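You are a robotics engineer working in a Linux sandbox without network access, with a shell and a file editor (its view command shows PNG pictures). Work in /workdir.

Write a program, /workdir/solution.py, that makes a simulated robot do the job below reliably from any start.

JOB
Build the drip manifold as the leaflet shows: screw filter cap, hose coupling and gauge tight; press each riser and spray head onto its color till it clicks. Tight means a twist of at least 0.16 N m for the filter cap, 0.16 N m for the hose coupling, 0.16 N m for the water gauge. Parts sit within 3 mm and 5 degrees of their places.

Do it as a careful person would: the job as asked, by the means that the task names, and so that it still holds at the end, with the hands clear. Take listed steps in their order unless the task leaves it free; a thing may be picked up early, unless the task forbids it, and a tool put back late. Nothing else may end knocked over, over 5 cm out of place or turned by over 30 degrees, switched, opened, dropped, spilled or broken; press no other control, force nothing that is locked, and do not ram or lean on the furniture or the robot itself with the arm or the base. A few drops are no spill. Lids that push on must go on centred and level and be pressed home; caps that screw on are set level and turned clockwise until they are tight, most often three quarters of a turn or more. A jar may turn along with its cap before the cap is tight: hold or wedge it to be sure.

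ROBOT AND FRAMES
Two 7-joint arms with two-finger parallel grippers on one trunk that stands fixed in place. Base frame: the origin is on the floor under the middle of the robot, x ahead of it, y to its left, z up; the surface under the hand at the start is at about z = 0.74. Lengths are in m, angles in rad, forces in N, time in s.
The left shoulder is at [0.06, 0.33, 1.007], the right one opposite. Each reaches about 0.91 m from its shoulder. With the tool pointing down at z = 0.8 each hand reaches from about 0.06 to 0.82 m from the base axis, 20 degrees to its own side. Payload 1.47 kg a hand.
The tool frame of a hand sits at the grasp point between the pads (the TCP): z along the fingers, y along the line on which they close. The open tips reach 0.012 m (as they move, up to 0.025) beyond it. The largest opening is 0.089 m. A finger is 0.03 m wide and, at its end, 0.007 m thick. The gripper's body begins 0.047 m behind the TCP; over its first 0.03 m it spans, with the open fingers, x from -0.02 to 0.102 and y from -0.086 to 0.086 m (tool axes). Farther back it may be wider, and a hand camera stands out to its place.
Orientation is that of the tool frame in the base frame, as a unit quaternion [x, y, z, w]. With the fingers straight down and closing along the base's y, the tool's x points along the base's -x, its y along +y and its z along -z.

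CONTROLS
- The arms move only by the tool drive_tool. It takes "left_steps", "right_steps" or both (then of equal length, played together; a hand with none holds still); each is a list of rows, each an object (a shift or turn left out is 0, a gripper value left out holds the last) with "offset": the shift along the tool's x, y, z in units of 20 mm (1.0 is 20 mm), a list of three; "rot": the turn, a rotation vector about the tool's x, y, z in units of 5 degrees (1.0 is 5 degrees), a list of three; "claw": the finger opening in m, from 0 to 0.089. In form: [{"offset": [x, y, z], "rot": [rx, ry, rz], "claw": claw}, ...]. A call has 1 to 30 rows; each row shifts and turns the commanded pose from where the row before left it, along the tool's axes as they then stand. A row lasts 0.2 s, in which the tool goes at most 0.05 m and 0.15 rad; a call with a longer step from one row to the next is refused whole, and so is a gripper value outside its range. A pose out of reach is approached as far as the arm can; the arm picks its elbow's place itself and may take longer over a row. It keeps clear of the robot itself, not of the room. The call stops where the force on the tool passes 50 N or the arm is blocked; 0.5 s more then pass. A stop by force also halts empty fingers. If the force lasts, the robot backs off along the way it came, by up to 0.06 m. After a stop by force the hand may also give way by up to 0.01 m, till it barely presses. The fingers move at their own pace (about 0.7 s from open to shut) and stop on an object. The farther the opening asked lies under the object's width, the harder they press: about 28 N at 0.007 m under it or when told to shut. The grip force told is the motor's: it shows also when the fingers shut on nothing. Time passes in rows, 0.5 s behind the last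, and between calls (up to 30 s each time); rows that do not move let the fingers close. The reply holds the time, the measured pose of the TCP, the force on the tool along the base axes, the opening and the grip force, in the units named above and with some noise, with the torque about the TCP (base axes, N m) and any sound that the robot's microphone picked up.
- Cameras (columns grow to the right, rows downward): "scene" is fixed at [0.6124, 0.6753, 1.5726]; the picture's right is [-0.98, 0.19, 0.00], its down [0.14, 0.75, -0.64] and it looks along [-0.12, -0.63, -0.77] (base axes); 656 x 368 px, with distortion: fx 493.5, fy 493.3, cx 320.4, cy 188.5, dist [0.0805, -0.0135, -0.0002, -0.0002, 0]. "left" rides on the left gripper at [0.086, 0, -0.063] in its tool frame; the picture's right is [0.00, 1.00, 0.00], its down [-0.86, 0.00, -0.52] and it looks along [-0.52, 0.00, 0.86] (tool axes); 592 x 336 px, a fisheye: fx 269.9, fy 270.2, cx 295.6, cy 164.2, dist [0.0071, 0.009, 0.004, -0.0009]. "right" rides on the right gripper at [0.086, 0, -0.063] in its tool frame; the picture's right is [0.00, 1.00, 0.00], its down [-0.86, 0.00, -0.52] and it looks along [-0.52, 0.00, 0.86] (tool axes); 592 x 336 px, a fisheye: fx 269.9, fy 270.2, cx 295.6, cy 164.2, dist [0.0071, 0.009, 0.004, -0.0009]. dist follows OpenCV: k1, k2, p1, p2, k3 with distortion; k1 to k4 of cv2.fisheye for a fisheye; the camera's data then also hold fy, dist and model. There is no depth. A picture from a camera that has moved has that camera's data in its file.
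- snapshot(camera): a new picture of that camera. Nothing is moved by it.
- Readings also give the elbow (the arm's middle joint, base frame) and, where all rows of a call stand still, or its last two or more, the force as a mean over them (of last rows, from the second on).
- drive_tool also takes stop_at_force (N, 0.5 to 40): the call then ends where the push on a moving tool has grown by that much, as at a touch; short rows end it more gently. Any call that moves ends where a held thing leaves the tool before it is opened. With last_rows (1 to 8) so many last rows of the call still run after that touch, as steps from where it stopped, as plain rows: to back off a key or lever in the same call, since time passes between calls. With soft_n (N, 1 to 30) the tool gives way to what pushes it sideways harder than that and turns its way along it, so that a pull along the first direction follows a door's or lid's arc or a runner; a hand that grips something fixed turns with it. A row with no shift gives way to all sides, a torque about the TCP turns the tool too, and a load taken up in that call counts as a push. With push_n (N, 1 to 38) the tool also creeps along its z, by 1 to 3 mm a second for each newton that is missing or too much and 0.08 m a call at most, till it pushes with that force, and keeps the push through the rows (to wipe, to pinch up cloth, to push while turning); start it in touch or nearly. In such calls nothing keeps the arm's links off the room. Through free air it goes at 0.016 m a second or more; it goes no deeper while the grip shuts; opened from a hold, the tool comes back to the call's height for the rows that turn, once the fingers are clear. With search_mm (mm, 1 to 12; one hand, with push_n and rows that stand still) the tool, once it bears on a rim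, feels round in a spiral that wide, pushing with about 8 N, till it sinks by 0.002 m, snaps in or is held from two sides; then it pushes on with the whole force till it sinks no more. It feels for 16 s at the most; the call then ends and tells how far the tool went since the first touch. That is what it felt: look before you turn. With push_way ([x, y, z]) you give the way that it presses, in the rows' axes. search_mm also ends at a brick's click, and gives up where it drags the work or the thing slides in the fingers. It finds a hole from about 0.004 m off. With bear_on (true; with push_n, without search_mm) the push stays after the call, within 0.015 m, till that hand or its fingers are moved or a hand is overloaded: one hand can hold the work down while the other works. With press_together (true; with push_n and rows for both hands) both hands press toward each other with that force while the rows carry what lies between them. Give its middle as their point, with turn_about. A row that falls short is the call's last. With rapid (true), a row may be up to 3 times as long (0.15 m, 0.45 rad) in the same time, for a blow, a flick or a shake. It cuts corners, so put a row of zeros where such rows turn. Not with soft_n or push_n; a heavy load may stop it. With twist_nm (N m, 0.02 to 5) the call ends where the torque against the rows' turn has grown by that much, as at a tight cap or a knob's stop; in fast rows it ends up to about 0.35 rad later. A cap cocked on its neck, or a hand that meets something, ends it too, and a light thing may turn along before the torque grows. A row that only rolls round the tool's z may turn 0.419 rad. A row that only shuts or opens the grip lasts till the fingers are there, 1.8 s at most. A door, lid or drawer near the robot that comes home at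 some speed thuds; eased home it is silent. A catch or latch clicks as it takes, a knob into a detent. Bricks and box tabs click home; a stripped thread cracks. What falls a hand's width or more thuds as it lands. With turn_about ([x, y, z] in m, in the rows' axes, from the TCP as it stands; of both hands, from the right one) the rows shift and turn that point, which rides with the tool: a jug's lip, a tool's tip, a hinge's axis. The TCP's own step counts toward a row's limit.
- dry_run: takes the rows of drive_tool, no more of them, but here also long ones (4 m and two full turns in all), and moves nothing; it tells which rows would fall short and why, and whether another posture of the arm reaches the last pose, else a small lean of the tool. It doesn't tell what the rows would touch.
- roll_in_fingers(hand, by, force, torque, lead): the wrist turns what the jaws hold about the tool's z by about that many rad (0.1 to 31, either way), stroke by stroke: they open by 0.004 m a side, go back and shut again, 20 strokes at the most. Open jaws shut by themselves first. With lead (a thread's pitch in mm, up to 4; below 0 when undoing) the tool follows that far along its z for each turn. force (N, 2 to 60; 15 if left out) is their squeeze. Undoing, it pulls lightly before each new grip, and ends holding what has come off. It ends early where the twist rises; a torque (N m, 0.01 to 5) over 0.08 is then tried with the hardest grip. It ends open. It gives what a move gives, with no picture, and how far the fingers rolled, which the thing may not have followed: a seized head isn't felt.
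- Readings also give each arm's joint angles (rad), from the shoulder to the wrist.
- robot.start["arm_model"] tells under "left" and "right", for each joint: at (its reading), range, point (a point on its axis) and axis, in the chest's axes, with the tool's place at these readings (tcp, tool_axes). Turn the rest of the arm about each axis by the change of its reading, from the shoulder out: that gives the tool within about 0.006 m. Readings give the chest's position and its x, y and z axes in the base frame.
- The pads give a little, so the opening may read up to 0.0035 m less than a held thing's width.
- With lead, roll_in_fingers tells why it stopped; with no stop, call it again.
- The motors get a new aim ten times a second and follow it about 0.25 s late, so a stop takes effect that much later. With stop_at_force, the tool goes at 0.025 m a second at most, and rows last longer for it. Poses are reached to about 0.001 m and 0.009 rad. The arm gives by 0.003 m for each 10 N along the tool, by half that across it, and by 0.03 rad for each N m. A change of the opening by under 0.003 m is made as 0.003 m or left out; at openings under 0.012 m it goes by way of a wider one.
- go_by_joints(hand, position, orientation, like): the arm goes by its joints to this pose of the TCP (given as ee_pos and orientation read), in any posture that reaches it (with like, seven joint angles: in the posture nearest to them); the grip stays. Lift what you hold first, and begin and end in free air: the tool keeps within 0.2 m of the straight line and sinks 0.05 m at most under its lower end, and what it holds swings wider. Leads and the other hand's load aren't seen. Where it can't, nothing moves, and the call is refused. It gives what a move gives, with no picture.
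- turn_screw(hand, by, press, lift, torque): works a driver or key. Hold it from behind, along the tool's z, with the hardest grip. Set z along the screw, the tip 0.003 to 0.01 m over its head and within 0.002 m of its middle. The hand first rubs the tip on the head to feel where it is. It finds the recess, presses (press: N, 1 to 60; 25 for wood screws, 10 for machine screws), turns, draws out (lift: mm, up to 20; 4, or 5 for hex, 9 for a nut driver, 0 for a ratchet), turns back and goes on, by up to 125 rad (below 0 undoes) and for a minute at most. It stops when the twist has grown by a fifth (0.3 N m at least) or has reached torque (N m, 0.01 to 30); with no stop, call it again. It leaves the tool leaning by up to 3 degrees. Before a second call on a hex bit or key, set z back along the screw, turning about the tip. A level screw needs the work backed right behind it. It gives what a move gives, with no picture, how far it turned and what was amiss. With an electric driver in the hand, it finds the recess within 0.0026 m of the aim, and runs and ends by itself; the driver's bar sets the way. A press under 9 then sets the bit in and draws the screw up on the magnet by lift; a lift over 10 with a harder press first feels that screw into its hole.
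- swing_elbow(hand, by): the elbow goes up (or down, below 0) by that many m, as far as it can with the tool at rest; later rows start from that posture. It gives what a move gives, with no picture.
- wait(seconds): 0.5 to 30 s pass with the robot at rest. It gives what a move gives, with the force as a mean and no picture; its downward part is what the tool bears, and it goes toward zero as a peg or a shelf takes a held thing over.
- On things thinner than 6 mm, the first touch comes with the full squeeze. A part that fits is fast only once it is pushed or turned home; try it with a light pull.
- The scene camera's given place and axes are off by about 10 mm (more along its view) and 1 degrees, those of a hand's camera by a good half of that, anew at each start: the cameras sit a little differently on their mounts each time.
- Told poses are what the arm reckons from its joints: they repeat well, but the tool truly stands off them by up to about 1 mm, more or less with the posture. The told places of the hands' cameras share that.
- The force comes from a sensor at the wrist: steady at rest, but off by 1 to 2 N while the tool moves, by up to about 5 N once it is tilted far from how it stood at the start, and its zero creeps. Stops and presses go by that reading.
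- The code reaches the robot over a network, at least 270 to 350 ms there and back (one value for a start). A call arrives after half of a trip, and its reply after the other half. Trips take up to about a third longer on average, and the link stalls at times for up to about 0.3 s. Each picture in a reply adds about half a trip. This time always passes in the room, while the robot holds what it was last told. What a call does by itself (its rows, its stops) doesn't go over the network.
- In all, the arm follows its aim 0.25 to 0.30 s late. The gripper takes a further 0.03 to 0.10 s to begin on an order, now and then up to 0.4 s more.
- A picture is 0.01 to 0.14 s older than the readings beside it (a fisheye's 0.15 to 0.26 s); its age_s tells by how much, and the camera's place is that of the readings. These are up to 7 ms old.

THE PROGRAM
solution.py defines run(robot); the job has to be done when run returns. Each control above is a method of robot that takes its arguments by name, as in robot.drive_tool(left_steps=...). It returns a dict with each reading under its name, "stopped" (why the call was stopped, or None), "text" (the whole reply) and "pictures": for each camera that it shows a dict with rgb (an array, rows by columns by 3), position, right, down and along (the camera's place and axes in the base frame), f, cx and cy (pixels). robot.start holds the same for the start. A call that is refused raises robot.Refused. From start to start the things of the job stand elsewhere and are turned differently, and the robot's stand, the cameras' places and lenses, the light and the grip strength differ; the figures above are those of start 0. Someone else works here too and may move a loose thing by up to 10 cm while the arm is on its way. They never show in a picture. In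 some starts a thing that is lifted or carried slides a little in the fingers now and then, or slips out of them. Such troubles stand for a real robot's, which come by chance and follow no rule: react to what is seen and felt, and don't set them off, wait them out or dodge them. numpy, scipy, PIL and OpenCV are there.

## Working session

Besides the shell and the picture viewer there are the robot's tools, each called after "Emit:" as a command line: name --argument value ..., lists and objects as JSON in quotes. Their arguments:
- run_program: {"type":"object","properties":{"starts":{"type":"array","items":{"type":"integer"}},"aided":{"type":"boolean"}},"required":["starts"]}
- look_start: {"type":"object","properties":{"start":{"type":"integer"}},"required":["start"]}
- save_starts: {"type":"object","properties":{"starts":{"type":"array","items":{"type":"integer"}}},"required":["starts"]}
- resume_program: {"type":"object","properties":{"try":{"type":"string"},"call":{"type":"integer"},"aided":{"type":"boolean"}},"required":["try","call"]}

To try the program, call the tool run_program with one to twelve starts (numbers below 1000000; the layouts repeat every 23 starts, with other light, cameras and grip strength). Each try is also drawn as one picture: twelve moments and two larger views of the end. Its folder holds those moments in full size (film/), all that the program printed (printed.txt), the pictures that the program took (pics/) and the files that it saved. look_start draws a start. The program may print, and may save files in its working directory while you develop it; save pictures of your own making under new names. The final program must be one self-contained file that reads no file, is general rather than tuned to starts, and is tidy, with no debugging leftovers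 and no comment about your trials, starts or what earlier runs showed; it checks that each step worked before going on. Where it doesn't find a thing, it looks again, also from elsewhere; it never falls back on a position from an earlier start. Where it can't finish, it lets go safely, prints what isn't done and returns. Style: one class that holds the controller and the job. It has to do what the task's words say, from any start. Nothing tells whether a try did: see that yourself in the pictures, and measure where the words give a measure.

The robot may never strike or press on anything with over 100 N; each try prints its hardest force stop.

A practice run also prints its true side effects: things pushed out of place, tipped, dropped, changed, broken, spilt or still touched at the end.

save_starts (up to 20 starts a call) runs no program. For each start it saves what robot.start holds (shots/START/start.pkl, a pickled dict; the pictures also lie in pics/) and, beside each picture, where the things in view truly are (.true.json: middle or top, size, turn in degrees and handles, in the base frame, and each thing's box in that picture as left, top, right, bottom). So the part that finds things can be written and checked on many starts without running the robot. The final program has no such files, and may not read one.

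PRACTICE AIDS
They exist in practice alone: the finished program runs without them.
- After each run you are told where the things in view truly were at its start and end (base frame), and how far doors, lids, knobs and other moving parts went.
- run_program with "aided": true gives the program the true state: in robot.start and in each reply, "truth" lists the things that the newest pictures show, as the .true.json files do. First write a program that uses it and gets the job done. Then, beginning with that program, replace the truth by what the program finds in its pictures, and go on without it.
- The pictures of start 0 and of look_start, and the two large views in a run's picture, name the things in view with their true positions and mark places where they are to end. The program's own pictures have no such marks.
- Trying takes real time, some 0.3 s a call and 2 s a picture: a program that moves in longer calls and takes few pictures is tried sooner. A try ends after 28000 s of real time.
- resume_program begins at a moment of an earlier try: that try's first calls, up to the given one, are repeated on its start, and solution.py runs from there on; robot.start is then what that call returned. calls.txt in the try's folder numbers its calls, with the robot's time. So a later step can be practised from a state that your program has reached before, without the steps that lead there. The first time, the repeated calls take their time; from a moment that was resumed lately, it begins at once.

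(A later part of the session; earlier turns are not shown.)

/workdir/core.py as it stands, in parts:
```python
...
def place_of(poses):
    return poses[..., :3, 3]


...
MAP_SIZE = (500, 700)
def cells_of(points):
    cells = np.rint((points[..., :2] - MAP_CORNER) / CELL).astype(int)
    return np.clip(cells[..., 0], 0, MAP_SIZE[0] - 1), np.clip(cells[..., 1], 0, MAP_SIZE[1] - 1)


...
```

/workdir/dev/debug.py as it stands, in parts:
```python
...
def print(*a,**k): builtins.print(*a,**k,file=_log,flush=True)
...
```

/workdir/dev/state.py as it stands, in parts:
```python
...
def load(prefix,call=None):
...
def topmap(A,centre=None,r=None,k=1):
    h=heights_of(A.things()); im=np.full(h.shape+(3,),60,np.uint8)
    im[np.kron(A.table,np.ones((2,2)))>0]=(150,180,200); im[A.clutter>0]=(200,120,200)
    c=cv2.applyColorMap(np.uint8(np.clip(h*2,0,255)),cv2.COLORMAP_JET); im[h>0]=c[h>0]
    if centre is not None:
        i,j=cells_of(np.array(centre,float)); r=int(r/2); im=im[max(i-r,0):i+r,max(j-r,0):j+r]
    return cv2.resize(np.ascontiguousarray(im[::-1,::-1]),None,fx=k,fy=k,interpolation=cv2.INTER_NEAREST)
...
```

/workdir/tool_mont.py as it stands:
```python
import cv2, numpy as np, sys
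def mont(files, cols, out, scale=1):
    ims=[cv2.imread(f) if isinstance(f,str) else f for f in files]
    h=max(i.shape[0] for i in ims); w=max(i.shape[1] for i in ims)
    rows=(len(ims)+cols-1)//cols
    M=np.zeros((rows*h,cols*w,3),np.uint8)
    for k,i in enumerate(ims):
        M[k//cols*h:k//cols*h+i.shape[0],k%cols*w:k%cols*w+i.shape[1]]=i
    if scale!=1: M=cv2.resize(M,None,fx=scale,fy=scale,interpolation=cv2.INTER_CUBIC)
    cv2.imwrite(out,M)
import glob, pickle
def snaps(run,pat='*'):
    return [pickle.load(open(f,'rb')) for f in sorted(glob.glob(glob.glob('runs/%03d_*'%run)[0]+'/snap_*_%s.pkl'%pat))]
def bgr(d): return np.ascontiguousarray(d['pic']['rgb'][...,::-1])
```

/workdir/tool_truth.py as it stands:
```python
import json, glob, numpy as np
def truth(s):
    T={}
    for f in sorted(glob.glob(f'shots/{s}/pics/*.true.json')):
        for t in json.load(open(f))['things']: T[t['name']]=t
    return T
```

```bash
cd /workdir; cat src/e_motion.py
```

```text
# ---------------------------------------------------------------- the controller and the job

FAINT, FOUND, SURE = 0.37, 0.45, 0.58
TIGHT = 0.2
TURN = 2 * np.pi
LOOKOUTS = {'left': ((-320, 60), (-100, -130), (-330, -40)), 'right': ((320, 60), (100, -130), (330, -40))}


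class Assembler:
    """Drives the two arms and builds the manifold. A step that fails raises RuntimeError."""

    def __init__(self, robot):
        self.robot = robot
        self.state = robot.start
        self.arms = {hand: arm_from(robot.start, hand) for hand in HANDS}
        self.told_mounts = {hand: [] for hand in HANDS}
        self.mounts = {hand: np.eye(4) for hand in HANDS}
        self.parts = kit()
        self.manifold = None
        self.fixtures = []
        self.clutter = np.full(MAP_SIZE, 125, np.int16)
        self.table = None
        self.room = None
        self.held = None
        self.fumbled = None
        self.close_ups = []
        self.clicked = False
        self.looks = 0
        self.setbacks = 0
        self.chance = np.random.default_rng(0)
        self.poorest_match = 0.26

    # ------------------------------------------------------------ readings and calls

    def tool(self, hand):
        turn = Rotation.from_quat(self.state[hand + '_orientation']).as_rotvec()
        return pose(1000 * (self.state[hand + '_ee_pos'] - TABLE), turn)

    def joints(self, hand):
        """The joint angles; of the two sets that bend the shoulder alike, the one with less twist."""
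        joints = np.array(self.state[hand + '_joint angles'])
        if abs(joints[2]) > np.pi / 2 and abs(joints[0]) > np.pi / 2:
            joints[:3] = joints[:3] * (1, -1, 1) - np.pi * np.sign(joints[:3]) * (1, 0, 1)
        return joints

    def opening(self, hand):
        return 1000 * self.state[hand + '_width']

    def force(self, hand):
        return np.array(self.state[hand + '_wrist_force'])

    def twist(self, hand):
        return self.state[hand + '_torque'][2]

    def drive(self, hand, rows, **options):
        """Play the rows; tell why they were stopped, if they were."""
        for first in range(0, len(rows), 30):
            self.state = self.robot.drive_tool(**{hand + '_steps': rows[first:first + 30]}, **options)
            self.clicked |= any(line.startswith('heard') and ('snap' in line or 'click' in line)
                                for line in self.state['text'].splitlines())
            if self.state['stopped']:
                break
        if self.held and self.opening(self.held.hand) < 0.6 * self.held.width:
            part, self.held = self.held.part, None
            part.state, part.at, self.fumbled = 'lost', self.tool(hand), hand
            raise RuntimeError(f'the {part.name} slipped from the fingers')
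        return self.state['stopped']

    def move(self, hand, goal, start=None, step=45.0, **options):
        """Go straight to the goal and come to rest."""
        start = self.tool(hand) if start is None else start
        return self.drive(hand, rows_along(divided([start, goal], step)) + [{}], **options)

    def lift(self, hand, by):
        self.move(hand, raised(self.tool(hand), by), step=20)

    def grip(self, hand, opening):
        return self.drive(hand, [{'claw': min(opening, OPEN) / 1000}])

    def push_down(self, hand, force, bias):
        """Press straight down while giving way to the sides."""
        way = -self.tool(hand)[2, :3]
        self.drive(hand, [{}] * 6, push_n=float(np.clip(force + bias, 1, 38)), push_way=way.tolist(), soft_n=1)

    def picture_in(self, reply, hand):
        """The hand's picture, with the tool's pose as the camera's place tells it, which is steadier than a reading."""
        picture = picture_from(reply['pictures'][hand], hand)
        offset = inverse(self.tool(hand) @ CAMERA) @ picture.told
        self.told_mounts[hand].append([place_of(offset), turn_of(offset)])
        picture.tool = picture.told @ inverse(CAMERA @ pose(*np.median(self.told_mounts[hand], 0)))
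        picture.camera = picture.told @ self.mounts[hand]
        picture.fingers = moved(finger_shape(self.opening(hand)), picture.tool)
        return picture

    def snapshot(self, hand):
        return self.picture_in(self.robot.snapshot(camera=hand), hand)

    # ------------------------------------------------------------ what stands where

    def assembly(self):
        """The shape of the manifold with the parts that are fast on it, in its own axes."""
        return MANIFOLD + [moved([part.piece], pose((part.port, 0, part.home)))[0]
                           for part in self.parts if part.state == 'done']

    def loose_things(self, but=None):
        return self.fixtures + [moved([part.piece], part.at)[0] for part in self.parts
                                if part is not but and part.state in ('loose', 'set')]

    def things(self, but=None):
        return moved(self.assembly(), self.manifold) + self.loose_things(but)

    def relief(self, but=None, clutter=True):
        return widened(np.maximum(heights_of(self.things(but)), self.clutter * clutter))

    def over_port(self, part, height):
        return self.manifold @ pose((part.port, 0, height))

    # ------------------------------------------------------------ getting about

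    def crowding(self, maps, tools, opening):
        """A cost for how near the hand comes to things at each pose; inf where it would touch."""
        return (nearness(maps, apply(tools, finger_points(opening)), 2, 6, True)
                + nearness(maps, apply(tools, body_points(opening)), 6, 16))

    def postures(self, hand, maps, tools, headroom=0.0):
        """For each tool pose the best joint angles that also reach that much higher, and their cost."""
        arm, now = self.arms[hand], self.joints(hand)
        aim = place_of(tools) - arm.points[0]
        seeds = np.tile([[0, 0.3, 0, 1.7, 0, 1.2, 0], [0, 0.3, 0, 2.0, 1.9, 1.2, 0],
                         [0, 0.3, 0, 2.0, -1.9, 1.2, 0], [*now[:6], 0]], (len(tools), 1, 1))
        seeds[:, :3, 0] = np.arctan2(aim[:, 1], aim[:, 0])[:, None] * arm.axes[0, 2]
        goals = np.repeat(tools, 4, 0)
        joints, reached = backward(arm, goals, seeds.reshape(-1, 7))
        cost = nearness(maps, link_points(arm, joints), 56, 80)
        if headroom:
            joints, higher = backward(arm, raised(goals, headroom), joints, 8)
            reached &= higher
        strain = np.maximum(np.abs(joints - (0, 0.3, 0, 1.65, 0, 1.3, 0)) - (1.5, 0.7, 0.7, 0.85, 2.4, 0.8, 2.5), 0)
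        cost += 3 * strain.sum(1) + 0.15 * np.abs(joints - now).max(1) + np.where(reached, 0, np.inf)
        best = cost.reshape(-1, 4).argmin(1) + 4 * np.arange(len(tools))
        return joints[best], cost[best]

    def choices(self, hand, maps, tools, opening, headroom):
        """The joints above, and the cost of, every tool pose of an array.

        After setbacks the costs vary by chance, so that a way that fails is not taken over and over.
        """
        flat = tools.reshape(-1, 4, 4)
        tips = apply(flat, grid((-15, 15), (-opening / 2 - 7, opening / 2 + 7), (fingertip(opening),)))
        joints, cost = np.zeros((len(flat), 7)), np.full(len(flat), np.inf)
        upright = np.flatnonzero((flat[:, 2, 2] < 0.2) & (tips[..., 2].min(1) > 0.5))
        for batch in np.array_split(upright, len(upright) // 500 + 1):
            cost[batch] = self.crowding(maps, flat[batch], opening)
            clear = batch[np.isfinite(cost[batch])]
            if len(clear):
                joints[clear], posture = self.postures(hand, maps, flat[clear], headroom)
                cost[clear] += posture - self.chance.gumbel(0, min(self.setbacks // 2, 2) / 2, len(clear))
        return joints.reshape(*tools.shape[:-2], 7), cost.reshape(tools.shape[:-2])

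    def grasps(self, hand, maps, places, holds, opening, headroom, step=15):
        """The best way round for the hand, for a part at each of the places in each of the holds."""
        tools = places[:, None, None] @ about(Z, np.arange(0, 360, step)) @ inverse(holds)[:, None]
        joints, cost = self.choices(hand, maps, tools, opening, headroom)
        best = (*np.indices(cost.shape[:2]), cost.argmin(2))
        return Record(tools=tools[best], joints=joints[best], cost=cost[best])

    def solid(self, hand):
        """Points over the hand and any part that it holds, in the tool's axes."""
        points = [finger_points(self.opening(hand)), body_points(self.opening(hand))]
        if self.held and self.held.hand == hand:
            points.append(apply(self.held.hold, convex_bits(self.held.part.piece)[:, ::2].reshape(-1, 3)))
        return np.vstack(points)

    def routes(self, hand, maps, goal, joints):
        """Clear paths to the goal that turn the hand as an even change of the joints does, the best first.

        A part is carried gently, and if it can be, rising on its way and without swinging out to the table's edge.
        """
        arm, start, now = self.arms[hand], self.tool(hand), self.joints(hand)
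        trial = forward(arm, np.linspace(now, joints, 13))[0]
        shifts, turns = gap(trial[:-1], trial[1:])
        along = np.linspace(now, joints, int(12 * max(shifts.max() / 43, turns.max() / 7.5)) + 2)
        direct = np.array([start, *forward(arm, along[1:-1])[0], goal])
        swing = place_of(direct) - np.linspace(place_of(start), place_of(goal), len(direct))
        solid, carrying, found = self.solid(hand), self.held and self.held.hand == hand, []
        for level, sloping, straight in grid((0, 80, 110, 140, 170, 200, 235, 270, 310, 350),
                                             *2 * [(0, 1) if carrying else (0,)]):
            line = place_of(direct) - straight * swing
            gone = np.cumsum([0, *np.maximum(length(np.diff(line[:, :2], axis=0)), 18)])
            rise = np.clip(level - line[:, 2], 0, gone if sloping else None)
            over, bent, reached = within_reach(arm, direct, along, np.outer(rise, Z) - straight * swing)
            path = divided([start, *over, goal], 30 if carrying else 45)
            path = path[np.append(True, np.abs(np.diff(path, axis=0)).max((1, 2)) > 1e-6)]
            points = apply(divided([raised(start, rise[0]), *over, goal], 12, 0.07)[1:], solid)
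            if not intrusion(maps, points, 2).any():
                cost = ((intrusion(maps, points, 16) > 0) + 5 * (intrusion(maps, points, 6) > 0)
                        + (0.3 if carrying else 1) * (points[..., 2].min(1) < 55)).sum()
                cost += 5 * (intrusion(maps, link_points(arm, bent), 56) > 0).sum()
                cost += 3 * fall_risk(self.room, place_of(path)).sum() if carrying else 0
                found.append((cost + level / 200 + 1000 * (not reached), path))
        return [path for _, path in sorted(found, key=lambda entry: entry[0])]

    def go_along(self, hand, path):
        """Go along the path if the arm can; tell whether it did."""
        coarse = path[np.unique(np.linspace(0, len(path) - 1, 31).round().astype(int))]
        if 'fall short' in self.robot.dry_run(**{hand + '_steps': rows_along(coarse)})['text']:
            return False
        stopped = self.drive(hand, rows_along(path) + [{}])
        if stopped or np.greater(gap(self.tool(hand), path[-1]), (10, 5)).any():
            raise RuntimeError(f'the {hand} hand did not arrive ({stopped})')
        return True

    def follow(self, hand, maps, goal, joints):
        """Go along the best clear path that the arm can do; tell whether there was one."""
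        if np.abs(joints - self.joints(hand)).max() < 1.5 and np.less(gap(self.tool(hand), goal), (12, 12)).all():
            return not self.move(hand, goal)
        return any(self.go_along(hand, path) for path in self.routes(hand, maps, goal, joints))

    def travel(self, hand, maps, goal, joints, opening=None):
        """Take the hand through free air to the goal, if need be by a detour, and set the fingers' opening."""
        if opening is not None and opening < self.opening(hand) - 3:
            self.grip(hand, opening)
        if not self.follow(hand, maps, goal, joints):
            self.park(hand)
            self.set_opening(hand, opening)
            if not self.follow(hand, maps, goal, joints):
                raise RuntimeError(f'the {hand} hand has no clear way')
        self.set_opening(hand, opening)

    def carry(self, maps, goal, joints):
        """Take the held part to the goal: low over the table as far as there is a way, then through the air."""
        held, hand = self.held, self.held.hand
        arm, start, solid = self.arms[hand], self.tool(hand), self.solid(hand)
        begin, end = middle_of(held.part, np.array([start, goal]) @ held.hold)
        path = pose(low_way(self.room, maps, apply(start, solid), begin, end)) @ start
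        bent, reached = backward(arm, path[1:], self.joints(hand))
        between = apply((path[:-1] + path[1:]) / 2, solid)
        free = reached & (intrusion(maps, link_points(arm, bent), 56) + intrusion(maps, between, 2) == 0)
        steps = np.append(free, False).argmin()
        if steps > 2:
            self.go_along(hand, divided([start, *path[:steps + 1]], 20))
        self.travel(hand, maps, goal, joints)

    def set_opening(self, hand, opening):
        if opening is not None and abs(opening - self.opening(hand)) > 1:
            self.grip(hand, opening)

    def park(self, hand):
        """Take the hand out to its own side, and undo any twist that its shoulder has gathered."""
        shoulder, maps = self.arms[hand].points[0], self.relief(clutter=self.table is None)
        goal = pose((shoulder[0] + 230, 1.45 * shoulder[1], 330)) @ about(Z, 90 * np.sign(shoulder[1])) @ POINTING_DOWN
        joints = self.postures(hand, maps, goal[None])[0][0]
        if gap(self.tool(hand), goal)[0] > 30 and not self.follow(hand, maps, goal, joints):
            raise RuntimeError(f'the {hand} hand has no clear way aside')
        if abs(self.state[hand + '_joint angles'][2]) > 1.6:
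            self.state = self.robot.go_by_joints(
                hand=hand, position=(place_of(goal) / 1000 + TABLE).tolist(),
                orientation=Rotation.from_matrix(goal[:3, :3]).as_quat().tolist(), like=joints.tolist())

    def make_way_for(self, hand):
        self.park(HANDS[1 - HANDS.index(hand)])

    # ------------------------------------------------------------ looking

    def view(self, hand, target, distance, yaw=None, pitch=10):
        """Pictures, one or none, of the target from about this distance and direction."""
        self.make_way_for(hand)
        maps = self.relief()
        angles = grid(np.arange(0, 360, 15), (-20, -10, 0, 10, 20, 30, 40))
        tools = about(Z, angles[:, 0]) @ POINTING_DOWN @ about(Y, angles[:, 1])
        tools = pose(target - place_of(tools @ CAMERA @ pose(distance * Z))) @ tools
        sight = target + np.linspace(0.3, 1, 30)[:, None] * (place_of(tools @ CAMERA) - target)[:, None]
        solid = apply(tools, np.vstack([finger_points(OPEN), body_points(OPEN)]))
        joints, cost = self.postures(hand, maps, tools)
        cost += np.abs(angles[:, 1] - pitch) / 15
        if yaw is not None:
            cost += np.abs((angles[:, 0] - yaw + 180) % 360 - 180) / 15
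        cost[(intrusion(maps, sight, 0) > 0) | (intrusion(maps, solid, 16) > 0)] = np.inf
        for k in np.argsort(cost)[:min(3, np.isfinite(cost).sum())]:
            try:
                self.travel(hand, maps, tools[k], joints[k])
                return [self.snapshot(hand)]
            except RuntimeError as setback:
                print(f'Trying another viewpoint: {setback}.')
        return []

    def nearest_hand(self, place):
        return min(HANDS, key=lambda hand: length(self.arms[hand].points[0] - place))

    def on_bench(self, x, y, height):
        return place_of(self.manifold @ pose((x, y, height)))

    def locate(self, pictures, least):
        """Fit the manifold and the cameras' mounts to the pictures; keep them, and tell so, if they match."""
        for picture in pictures:
            picture.camera = picture.told
            read_paints(picture)
        guesses = rough_manifold(pictures) @ pose(grid((-9, 0, 9), (-9, 0, 9), (0,)))
        score, manifold, mounts = best_of(calibrate(pictures, guess) for guess in guesses)
        if score > least:
            self.manifold, self.mounts = manifold, mounts
        return score > least

    def prepare(self, pictures, in_the_way=()):
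        for picture in pictures:
            picture.camera = picture.told @ self.mounts[picture.hand]
            read_paints(picture, in_the_way)

    def find_manifold(self):
        """Find the manifold from where the hands stand, else from higher up and other sides."""
        pictures = [self.picture_in(self.state, hand) for hand in HANDS]
        for shift, turn in (((60, 0, 70), 40), ((60, 0, 0), 50), ((-120, 60, 0), 45), (None, None)):
            if self.locate(pictures, FAINT):
                return pictures
            for hand, side in zip(HANDS, (1, -1)) if shift else ():
                tool = self.tool(hand)
                self.move(hand, pose(place_of(tool) + np.multiply(shift, (1, side, 1)))
                          @ about(Z, side * turn) @ pose(-place_of(tool)) @ tool)
                pictures.append(self.snapshot(hand))
        raise RuntimeError('the manifold is nowhere to be seen')

    def tour(self):
        """Pictures of the manifold from close by and of the bench round it, by each hand."""
        pictures = []
        for hand, side, middle in zip(HANDS, (1, -1), (-20, 70)):
            close = self.on_bench(middle, 0, 85)
            far = [self.on_bench(x, y, 130) for x, y in LOOKOUTS[hand]]
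            for target, distance, yaw, pitch in ((close, 180, 15, 0), (far[0], 200, 45, 10), (close, 170, 90, 20),
                                                 (far[1], 220, 90, 25), (far[2], 200, 135, 15),
                                                 (close, 180, 180, 25), (close, 180, 255, 5)):
                pictures += self.view(hand, target, distance, side * yaw, pitch)
        return pictures

    def survey(self):
        """Look at the bench from many sides: this tells how the cameras sit and where all things are."""
        pictures = self.find_manifold()
        self.prepare(pictures)
        self.fixtures = leaflets(pictures, self.manifold)
        for _ in range(3):
            closer = self.tour()
            if self.locate(closer, FOUND):
                break
        else:
            raise RuntimeError('the pictures of the manifold do not agree')
        pictures += closer
        self.prepare(pictures)
        self.fixtures = leaflets(pictures, self.manifold)
        self.prepare(pictures, self.things())
        self.table = table_and_clutter(pictures, self.things())[0]
        for part in self.parts:
            self.spot(part, pictures)
        self.fixtures += blocks(pictures, self.parts, self.things())
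        self.clutter = table_and_clutter(pictures, self.things())[1]
        self.room = room_to_roll(self.table, self.fixtures)

    def spot(self, part, pictures, least=FOUND):
        """Search the pictures for the part, on the table or else on the board; tell whether it is there.

        What lay on the table while the part was known to be elsewhere is not the part.
        """
        others = self.things(part)
        ground = heights_of(others)[::2, ::2]
        strangers = grown(grown(self.clutter[::2, ::2] > 0, -4), 20) & part.known
        in_reach = np.any([length(SPOTS - arm.points[0]) < 900 for arm in self.arms.values()], 0)
        on_table = grown(grown(self.table, 68), -52) & in_reach & ~strangers
        score, at = search(part, pictures, others, (ground < 20) & on_table)
        if score < SURE:
            match, lying = search(part, pictures, others, (16 < ground) & (ground < 20), 18)
            # The tag of its own colour looks much like a spray head.
            on_tag = match and length(middle_of(part, lying) - self.on_bench(part.port, -32, 26)) < 20
            score, at = best_of([(score, at), (match * (0.8 if on_tag else 1), lying)])
        if score > least:
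            part.state, part.at, part.known = 'loose', at, part.known or score > SURE
        return score > least

    def look_for(self, part):
        """Look for a lost part, first round where it last was, then all over the bench; tell if it is found."""
        targets = [self.on_bench(x, y, 130) for x, y in [(0, 0), *LOOKOUTS['left'], *LOOKOUTS['right']]]
        if part.at is not None:
            last = place_of(part.at) * (1, 1, 0) + 130 * Z
            targets = [last, last] + sorted(targets, key=lambda target: length(target - last))
        pictures = []
        for target in targets:
            hand, self.looks = self.nearest_hand(target), self.looks + 1
            for picture in self.view(hand, target, 190, (20 + self.looks * 97 % 200) * (1 if hand == 'left' else -1)):
                read_paints(picture, moved(self.assembly(), self.manifold) + self.fixtures)
                pictures.append(picture)
                score, at = on_port(part, self.over_port(part, 0), pictures, self.things(part))
                if score > SURE:
                    part.state, part.at = 'set' if at[2, 2] > 0.99 else 'loose', at
                    return True
                if self.spot(part, pictures, SURE):
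                    self.review(pictures)
                    return True
        return self.spot(part, pictures)

    def review(self, pictures):
        """Search anew for any loose part that the pictures no longer show in its place."""
        for part in self.parts:
            if part.state == 'loose':
                others = self.things(part)
                showing = [picture for picture in pictures if sees(picture, middle_of(part, part.at), others)]
                if showing and settle(part, part.at, showing, others)[0] < 0.25:
                    self.spot(part, pictures)

    def manifold_in(self, picture):
        """The score and pose of the manifold near the place where it was."""
        held = moved([self.held.part.piece], picture.tool @ self.held.hold) if self.held else []
        return refit(self.assembly(), self.manifold, [picture], self.loose_things() + held)

    def check_manifold(self, picture):
        """Follow the manifold, which may have slid; tell whether the picture showed it near its place.

        If not, the hand goes to look from above. Where that shows it unmoved, such a poor match is let pass in future.
        """
        match, at = self.manifold_in(picture)
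        near = match >= self.poorest_match
        if not near:
            pictures = [picture] + self.view(picture.hand, self.on_bench(0, 0, 130), 220)
            self.prepare(pictures)
            score, at = best_of(refit(self.assembly(), guess, pictures[-1:], ())
                                for guess in (self.manifold, rough_manifold(pictures)))
            if score < 0.3:
                raise RuntimeError('the manifold is not where it was')
            if gap(at, self.manifold)[0] < 6:
                self.poorest_match = 0.7 * match
        for part in self.parts:
            if part.state == 'set':
                part.at = at @ inverse(self.manifold) @ part.at
        self.manifold = at
        return near
```

```bash
cd /workdir; cat dev/debug.py; cat dev/state.py; cat v/m.py
```

```text
# ======== development only
import resource, builtins, time, pickle, traceback
_log=open('log.txt','w')
def print(*a,**k): builtins.print(*a,**k,file=_log,flush=True)
np.set_printoptions(linewidth=220,suppress=True,precision=2)
_R=Record(n=0,A=None,T={},part=None)
def _c(t): return (1000*(np.array(t['centre'])-TABLE)).round(1)
def _d(a,b):
    m=inverse(a)@b; return np.r_[place_of(m),np.degrees(turn_of(m))]
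def _wrap(name,fmt):
    f=globals()[name]
    def g(*a,**k):
        r=f(*a,**k); print('     ',name,*fmt(a,r)); return r
    globals()[name]=g
_wrap('search',lambda a,r:(a[0].name,'%.2f'%r[0],None if r[1] is None else (middle_of(a[0],r[1]),r[1][:3,2])))
_wrap('confirm',lambda a,r:('%.2f'%r[0],middle_of(a[0],r[1]),'moved',middle_of(a[0],r[1])-middle_of(a[0],a[1]),'axis',r[1][:3,2],round(a[1][:3,2]@r[1][:3,2],3)))
_wrap('refit',lambda a,r:('%.2f'%r[0],_d(a[1],r[1])[[0,1,2,5]],'at',r[1][:2,3],'%.2f'%np.degrees(turn_of(r[1])[2])))
_rh=refit_hold
def refit_hold(*a): r=_rh(*a); _R.H.append(r); return r
class Proxy:
    def __init__(s,r): s.r=r; s.start=r.start; s.Refused=r.Refused
    def __getattr__(s,name):
        def f(**k):
            _R.n+=1; r=getattr(s.r,name)(**k)
            if name=='dry_run' and 'fall short' in r['text']: print(_R.n,'dry_run',r['text'][:400].replace('\n',' '))
            elif name=='snapshot':
                T={t['name']:t for t in r.get('truth',())}; _R.T.update(T); _R.now=T; m=T.get('drip manifold'); t=_R.part and T.get(_R.part.name)
                print(_R.n,'snapshot',k['camera'],*(['TRUE man',_c(m)[:2],m['yaw']] if m else []),*(['TRUE part',_c(t),t['yaw'],t['tilt']] if t else []))
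            elif name!='dry_run':
                h=k.get('hand') or [x for x in HANDS if x+'_steps' in k][0]
                extra=[l for l in r['text'].split('\n') if l and not l.startswith(('left','right','chest','time','stops so far'))]
                print(_R.n,h[0],len(k.get(h+'_steps',())),{a:(round(b,2) if isinstance(b,float) else b) for a,b in k.items() if 'steps' not in a and a not in('push_way','soft_n')} or '','t',r['time'],(1000*(r[h+'_ee_pos']-TABLE)).round(1),'F',np.array(r[h+'_wrist_force']),'T',np.array(r[h+'_torque']),'w %.1f'%(1000*r[h+'_width']),'q',np.array(r[h+'_joint angles']) if len(k.get(h+'_steps',()))>8 else r[h+'_joint angles'][6],extra or '')
            return r
        return f
class Debug(Assembler):
    def advance(s,part):
        _R.part=part
        print('==',part.name,part.state,'call',_R.n,'t',s.state['time'],'cpu %.0f'%time.process_time())
        pickle.dump({k:v for k,v in vars(s).items() if k not in('robot','state','table','room','clutter','survey','fit','close_ups')},open('state_%03d.pkl'%_R.n,'wb'))
        return Assembler.advance(s,part)
    def locate(s,P,G):
        r=Assembler.locate(s,P,G); print('      calibrate',r,len(P),r and place_of(s.manifold),*(_d(np.eye(4),m) for m in s.mounts.values())); return r
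    def survey(s):
        Assembler.survey(s); print('      told mounts',*(np.median(v,0)*[[1],[57.3]] for v in s.told_mounts.values())); pickle.dump((np.packbits(s.table),np.packbits(s.clutter>0)),open('maps.pkl','wb'))
    def snapshot(s,hand):
        p=Assembler.snapshot(s,hand)
        pickle.dump(dict(opening=s.opening(hand),tool=p.tool,camera=p.camera,manifold=s.manifold,held=s.held and (s.held.part.name,s.held.hold),parts={q.name:(q.state,q.at) for q in s.parts}),open('snap_%03d.pkl'%_R.n,'wb'))
        return p
    def check_hold(s,p):
        h=s.held; part=h.part; old=h.hold; _R.H=[]; Assembler.check_hold(s,p); t=_R.now.get(part.name)
        print('      hold',np.array([e[0] for e in _R.H]),middle_of(part,h.hold)-middle_of(part,old),'%.1f'%np.degrees(turn_of(h.hold@inverse(old)))[1],'SLID' if len(_R.H)>4 else '',*(['true-old',apply(inverse(p.tool),_c(t)[None])[0]-middle_of(part,old),'tilt %.0f'%np.degrees(np.arccos(min(1,(p.tool@old)[2,2]))),t['tilt']] if t else []))
    def choose_pick(s,part):
        w=Assembler.choose_pick(s,part); w and print('   pick',w.hand,'width',w.width,round(w.opening-w.width),'slant',round(np.degrees(np.arctan2(w.hold[0,2],-w.hold[2,2]))),'direct',w.direct,'clutter',w.clutter,'z',w.tool[:3,2],w.joints); return w
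    def choose_stroke(s,part):
        w=Assembler.choose_stroke(s,part); print('   stroke',w.hand,'slant',round(np.degrees(np.arctan2(w.hold[0,2],-w.hold[2,2]))),'angle %.2f'%w.angle,w.joints); return w
    def choose_place(s,maps):
        r=Assembler.choose_place(s,maps); print('   place',middle_of(s.held.part,r[0]),r[0][:3,2],'z',r[1][:3,2]); return r
    def push_down(s,hand,force,bias):
        Assembler.push_down(s,hand,force,bias)
        if s.held: p=s.held.part; print('      foot',place_of(inverse(s.over_port(p,p.rim))@pose(s.foot())),'tilt %.1f'%np.degrees(np.arccos(min(1,(s.tool(hand)@s.held.hold)[2,2]))))
def run(robot):
    _R.A=A=Debug(Proxy(robot))
    try:
        if RESUME:
            vars(A).update(pickle.load(open(RESUME+'/state_%03d.pkl'%CALL,'rb'))); t,c=pickle.load(open(RESUME+'/maps.pkl','rb')); _R.n=CALL
            for old,new in zip(A.parts,kit()): vars(old).update({k:v for k,v in vars(new).items() if k not in('state','at','known')})
            A.table=np.unpackbits(t)[:SPOTS[...,0].size].reshape(SPOTS.shape[:2])>0; A.clutter=np.int16(55)*np.unpackbits(c).reshape(MAP_SIZE); A.room=room_to_roll(A.table,A.fixtures); A.survey=lambda:pickle.dump((t,c),open('maps.pkl','wb'))
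            pass
        A.build()
    except Exception: print(traceback.format_exc())
    print('END t',A.state['time'],'cpu %.0f'%time.process_time(),'rss',resource.getrusage(0).ru_maxrss//1024)
    builtins.print(''.join(l for l in open('log.txt') if l.startswith(('Giving','Not done','The mani','END','Traceback')))[-300:])
# offline Assembler from a saved state: A=load('021_start0',call=None)
import glob,json,pickle,time,os
exec(open('core.py').read())
from tool_mont import mont
from tool_truth import truth
np.set_printoptions(linewidth=200,suppress=True,precision=2)
def rundir(p): return sorted(glob.glob('runs/'+p+'*'),key=len)[0]
_pf=picture_from
def picture_from(d,hand,opening=None,tool=None):
    p=_pf(d,hand)
    if opening is not None:
        p.tool=p.told@inverse(CAMERA) if tool is None else tool; p.camera=p.told; p.fingers=moved(finger_shape(opening),p.tool)
    return p
class Fake:
    def __init__(s,start): s.start=start; s.Refused=KeyError
def load(prefix,call=None):
    run=rundir(prefix); s=int(run.split('start')[1])%23
    A=Assembler(Fake(pickle.load(open(f'shots/{s}/start.pkl','rb'))))
    f=sorted(glob.glob(run+'/state_*.pkl'),key=lambda f:int(f.split('_')[-1][:-4]))[-1] if call is None else run+'/state_%03d.pkl'%call
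    vars(A).update(pickle.load(open(f,'rb'))); t,c=pickle.load(open(run+'/maps.pkl','rb'))
    for old,new in zip(A.parts,kit()): vars(old).update({k:v for k,v in vars(new).items() if k not in('state','at')})
    A.table=np.unpackbits(t)[:SPOTS[...,0].size].reshape(SPOTS.shape[:2])>0; A.clutter=np.int16(55)*np.unpackbits(c).reshape(MAP_SIZE)
    A.P={p.name:p for p in A.parts}; A.room=room_to_roll(A.table,A.fixtures)
    return A
def topmap(A,centre=None,r=None,k=1):
    h=heights_of(A.things()); im=np.full(h.shape+(3,),60,np.uint8)
    im[np.kron(A.table,np.ones((2,2)))>0]=(150,180,200); im[A.clutter>0]=(200,120,200)
    c=cv2.applyColorMap(np.uint8(np.clip(h*2,0,255)),cv2.COLORMAP_JET); im[h>0]=c[h>0]
    if centre is not None:
        i,j=cells_of(np.array(centre,float)); r=int(r/2); im=im[max(i-r,0):i+r,max(j-r,0):j+r]
    return cv2.resize(np.ascontiguousarray(im[::-1,::-1]),None,fx=k,fy=k,interpolation=cv2.INTER_NEAREST)
def snap(prefix,call):
    run=rundir(prefix); S=sorted(glob.glob(run+'/snap_*.pkl'),key=lambda f:int(f.split('_')[-1][:-4])); F=[f for f in sorted(glob.glob(run+'/pics/*.png'),key=lambda f:int(f.split('/')[-1].split('_')[0])) if '/000_' not in f and 'scene' not in f]
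    k=S.index(run+'/snap_%03d.pkl'%call); m=pickle.load(open(S[k],'rb')); f=F[k+len(F)-len(S)]
    d=json.load(open(f[:-3]+'json')); d['rgb']=cv2.imread(f)[...,::-1]; d['position']=np.array(d['position'])
    p=picture_from(d,f.split('_')[-1][:-4],m['opening'],m.get('tool')); p.camera=m['camera']; p.meta=m; p.file=f
    return p
def bgr(p): return np.ascontiguousarray(p.rgb[...,::-1])
def draw(picture,shape,at,k=4,roi=None,in_the_way=(),size=None):
    e=outline(shape,inverse(picture.camera)@at,picture,in_the_way)
    im=np.clip(picture.rgb*picture.gains*175,0,255).astype(np.uint8)[...,::-1]
    if not len(e.points): return np.zeros((size or 50,size or 50,3),np.uint8)
    lo=e.pixels.min(0)-8; hi=e.pixels.max(0)+8
    if roi is not None: c=project(picture,apply(inverse(picture.camera)@at,np.array([roi[0]],float)))[0]; lo=c-roi[1]; hi=c+roi[1]
    if size: c=(lo+hi)/2; r=(hi-lo).max()/2; lo=c-r; hi=c+r; k=size/(2*r)
    out=cv2.warpAffine(np.ascontiguousarray(im),np.array([[k,0,-k*lo[0]],[0,k,-k*lo[1]]]),tuple(int(round(v)) for v in (hi-lo)*k),flags=cv2.INTER_CUBIC)
    miss,w=search_edges(picture,e,2)
    for u,ww in zip(e.pixels,w): cv2.circle(out,tuple(int(round(v*8)) for v in (u-lo)*k),9,(255,255,255) if ww>.4 else (255,0,255),-1,cv2.LINE_AA,3)
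    return out
def survey_pics(prefix):
    run=rundir(prefix); first=min(int(f.split('_')[-1][:-4]) for f in glob.glob(run+'/state_*.pkl')); A=load(prefix,first)
    P=[snap(prefix,c) for c in sorted(int(f.split('_')[-1][:-4]) for f in glob.glob(run+'/snap_*.pkl')) if c<=first]
    for p in P: p.camera=p.told@A.mounts[p.hand]
    return A,P
def tpose(t): return pose((*(1000*np.array(t['centre'][:2])),0))@about(Z,t['yaw'])
def set_joints(A,hand,q,opening=None):
    A.state=dict(A.state); t=forward(A.arms[hand],np.array([q],float))[0][0]
    A.state[hand+'_joint angles']=np.array(q); A.state[hand+'_ee_pos']=place_of(t)/1000+TABLE; A.state[hand+'_orientation']=Rotation.from_matrix(t[:3,:3]).as_quat()
    if opening is not None: A.state[hand+'_width']=opening/1000
    return t
def why_routes(A,hand,maps,goal,joints):
    import inspect
    src=open('core.py').read(); i=src.index('    def routes('); j=src.index('    def follow(')
    import textwrap; code=textwrap.dedent(src[i:j]).replace("        if reached.all() and not intrusion","        print(level,'unreached',np.flatnonzero(~reached),'of',len(reached),'hit',np.flatnonzero(intrusion(maps,points,2))[[0,-1]] if intrusion(maps,points,2).any() else '',len(points),intrusion(maps,points,2).max().round())\n        if reached.all() and not intrusion")
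    g=dict(globals()); exec(code,g); return g['routes'](A,hand,maps,goal,joints)
def raw_pic(f,opening=88.7):
    d=json.load(open(f[:-3]+'json')); d['rgb']=cv2.imread(f)[...,::-1]; d['position']=np.array(d['position'])
    p=picture_from(d,f.split('_')[-1][:-4],opening); p.file=f; return p
def resurvey(prefix):
    """Redo the survey of a run without state files from its pictures."""
    run=rundir(prefix); s=int(run.split('start')[1])%23
    A=Assembler(Fake(pickle.load(open(f'shots/{s}/start.pkl','rb'))))
    F=[f for f in sorted(glob.glob(run+'/pics/*.png'),key=lambda f:int(f.split('/')[-1].split('_')[0])) if 'scene' not in f]
    P=[raw_pic(f) for f in F[:16]]
    def fm():
        assert A.locate(P[:2],FAINT); return P[:2]
    A.find_manifold=fm; A.tour=lambda:P[2:]; A.survey(); A.P={p.name:p for p in A.parts}; A.pics=P; A.rest=F[16:]
    return A
import sys,glob
from tool_mont import mont
run=glob.glob('/workdir/runs/'+sys.argv[1]+'*')[0]
mont([glob.glob(f'{run}/pics/{int(k):03d}_*.png')[0] for k in sys.argv[3:]],int(sys.argv[2]),'/workdir/v/m.png',0.7)
```

```bash
cd /workdir; sed -n 1,200p runs/066_start1/log.txt | grep -nE "search|== " | head -30 | cut -c1-220; echo; grep -n "red riser" runs/066_start1/log.txt | head -40 | cut -c1-200; ls runs/066_start1 | grep -v pkl; tail -40 runs/066_start1/printed.txt | cut -c1-250
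```

```text
33:      search filter screen 0.69 (array([572.73, 182.14,  23.  ]), array([0., 0., 1.]))
34:      search filter cap 0.89 (array([808.12, 222.19,  14.  ]), array([0., 0., 1.]))
35:      search hose coupling 0.74 (array([555.55, -78.3 ,  13.1 ]), array([-0.3 ,  0.92, -0.24]))
36:      search water gauge 0.86 (array([503.53,  85.42,  18.95]), array([0., 0., 1.]))
37:      search red riser 0.30 (array([ 618.38, -129.93,    8.73]), array([ 0.99,  0.02, -0.1 ]))
38:      search red riser 0.31 (array([ 659.35, -122.39,   26.73]), array([ 0.99, -0.04, -0.1 ]))
39:      search yellow riser 0.66 (array([ 652.86, -331.62,   47.5 ]), array([0., 0., 1.]))
40:      search green riser 0.68 (array([ 491.41, -323.51,   55.  ]), array([0., 0., 1.]))
41:      search blue riser 0.81 (array([ 599.  , -328.85,   62.5 ]), array([0., 0., 1.]))
42:      search red spray head 0.72 (array([ 604.18, -127.91,    8.3 ]), array([-0.07,  1.  ,  0.  ]))
43:      search yellow spray head 0.60 (array([667.44, 185.73,   8.3 ]), array([-0.46,  0.89,  0.  ]))
44:      search green spray head 0.75 (array([ 604.68, -203.87,    8.3 ]), array([1.  , 0.09, 0.  ]))
45:      search blue spray head 0.66 (array([626.75, 215.19,   8.3 ]), array([-0.27, -0.96,  0.  ]))
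52:== filter screen loose call 46 t 71.1 cpu 29
66:== filter screen held call 58 t 119.5 cpu 30
71:== filter screen lost call 62 t 127.0 cpu 30
75:      search filter screen 0.73 (array([558.52,  89.97,  12.9 ]), array([ 0.8 , -0.61,  0.  ]))
76:== filter screen loose call 66 t 131.6 cpu 31
89:== filter screen held call 76 t 148.8 cpu 34
97:== filter screen loose call 84 t 163.8 cpu 36
110:== filter screen held call 94 t 176.5 cpu 37
120:== filter screen held call 102 t 193.0 cpu 39
139:== filter screen set call 115 t 214.9 cpu 40
142:== filter cap loose call 116 t 214.9 cpu 40
156:== filter cap held call 127 t 236.9 cpu 41
163:== filter cap lost call 134 t 252.9 cpu 41
167:      search filter cap 0.84 (array([589.48,  47.34,  14.  ]), array([0., 0., 1.]))
168:== filter cap loose call 138 t 257.7 cpu 42
181:== filter cap held call 148 t 273.0 cpu 43
197:== filter cap set call 158 t 289.3 cpu 44

37:      search red riser 0.30 (array([ 618.38, -129.93,    8.73]), array([ 0.99,  0.02, -0.1 ]))
38:      search red riser 0.31 (array([ 659.35, -122.39,   26.73]), array([ 0.99, -0.04, -0.1 ]))
448:== red riser lost call 378 t 772.4 cpu 61
451:      search red riser 0.24 (array([ 654.85, -127.51,   40.  ]), array([0., 0., 1.]))
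452:      search red riser 0.40 (array([ 656.89, -114.15,   26.73]), array([ 0.18,  0.98, -0.1 ]))
456:      search red riser 0.24 (array([ 654.85, -127.51,   40.  ]), array([0., 0., 1.]))
457:      search red riser 0.40 (array([ 656.89, -114.15,   26.73]), array([ 0.18,  0.98, -0.1 ]))
460:      search red riser 0.24 (array([ 654.85, -127.51,   40.  ]), array([0., 0., 1.]))
461:      search red riser 0.40 (array([ 656.89, -114.15,   26.73]), array([ 0.18,  0.98, -0.1 ]))
464:      search red riser 0.24 (array([ 654.85, -127.51,   40.  ]), array([0., 0., 1.]))
465:      search red riser 0.30 (array([ 656.88, -114.08,   26.73]), array([ 0.18,  0.98, -0.1 ]))
469:      search red riser 0.24 (array([ 654.85, -127.51,   40.  ]), array([0., 0., 1.]))
470:      search red riser 0.30 (array([ 656.88, -114.08,   26.73]), array([ 0.18,  0.98, -0.1 ]))
473:      search red riser 0.26 (array([ 652.59, -128.92,   40.  ]), array([0., 0., 1.]))
474:      search red riser 0.28 (array([ 656.02, -112.5 ,   26.73]), array([ 0.25,  0.96, -0.1 ]))
477:      search red riser 0.26 (array([ 652.59, -128.92,   40.  ]), array([0., 0., 1.]))
478:      search red riser 0.28 (array([ 656.02, -112.5 ,   26.73]), array([ 0.25,  0.96, -0.1 ]))
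479:      search red riser 0.26 (array([ 652.59, -128.92,   40.  ]), array([0., 0., 1.]))
480:      search red riser 0.28 (array([ 656.02, -112.5 ,   26.73]), array([ 0.25,  0.96, -0.1 ]))
481:Setback: the red riser is nowhere to be seen.
482:== red riser lost call 403 t 822.7 cpu 67
485:      search red riser 0.24 (array([ 655.53, -117.08,   40.  ]), array([0., 0., 1.]))
486:      search red riser 0.40 (array([ 656.24, -104.72,   26.73]), array([-0.05,  0.99, -0.1 ]))
490:      search red riser 0.24 (array([ 655.53, -117.08,   40.  ]), array([0., 0., 1.]))
491:      search red riser 0.40 (array([ 656.24, -104.72,   26.73]), array([-0.05,  0.99, -0.1 ]))
494:      search red riser 0.16 (array([ 612.19, -126.96,   40.  ]), array([0., 0., 1.]))
495:      search red riser 0.32 (array([ 665.73, -131.19,   26.73]), array([ 0.98, -0.14, -0.1 ]))
498:      search red riser 0.16 (array([ 612.19, -126.96,   40.  ]), array([0., 0., 1.]))
499:      search red riser 0.32 (array([ 665.73, -131.19,   26.73]), array([ 0.98, -0.14, -0.1 ]))
503:      search red riser 0.39 (array([ 834.37, -361.26,    8.73]), array([-0.85,  0.51, -0.1 ]))
504:      search red riser 0.24 (array([ 660.81, -136.07,   26.73]), array([ 0.75, -0.65, -0.1 ]))
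507:      search red riser 0.39 (array([ 834.37, -361.26,    8.73]), array([-0.85,  0.51, -0.1 ]))
508:      search red riser 0.31 (array([ 660.47, -136.72,   26.73]), array([ 0.75, -0.66, -0.1 ]))
511:      search red riser 0.39 (array([ 834.37, -361.26,    8.73]), array([-0.85,  0.51, -0.1 ]))
512:      search red riser 0.31 (array([ 660.47, -136.72,   26.73]), array([ 0.75, -0.66, -0.1 ]))
513:      search red riser 0.39 (array([ 834.37, -361.26,    8.73]), array([-0.85,  0.51, -0.1 ]))
514:      search red riser 0.31 (array([ 660.47, -136.72,   26.73]), array([ 0.75, -0.66, -0.1 ]))
515:Setback: the red riser is nowhere to be seen.
516:== red riser lost call 428 t 872.1 cpu 73
519:      search red riser 0.22 (array([ 651.31, -128.87,   40.  ]), array([0., 0., 1.]))
calls.txt
falls.txt
film
film.png
log.txt
pics
printed.txt
solution.py
Giving up red riser
Not done: red riser, red spray head.
END t 2012.6 cpu 251 rss 147
```

```bash
cd /workdir; cat > v/t1.py <<'E'
exec(open('dev/state.py').read())
A=load('066_start1',46)
im=topmap(A,k=2)
def mark(im,p,k=2,c=(0,0,255)):
    i,j=cells_of(np.array(p,float)); cv2.circle(im,(int((MAP_SIZE[1]-1-j)*k),int((MAP_SIZE[0]-1-i)*k)),8,c,2)
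mark(im,(816,-350,0))
cv2.imwrite('v/a.png',im); print(im.shape, len(A.fixtures), place_of(A.manifold))
for f in A.fixtures: print(vars(f).keys() if hasattr(f,'__dict__') else type(f)); break
E
./py v/t1.py; ls runs | grep -E "start(1|24|47|70|254|277)$"
```

```text
(1000, 1400, 3) 6 [682.84 -84.7   -0.06]
dict_keys(['pose', 'profile', 'bounds', 'paints', 'middle', 'size'])
021_start1
022_start47
027_start47
029_start47
041_start70
042_start70
062_start254
063_start277
064_start1
066_start1
```

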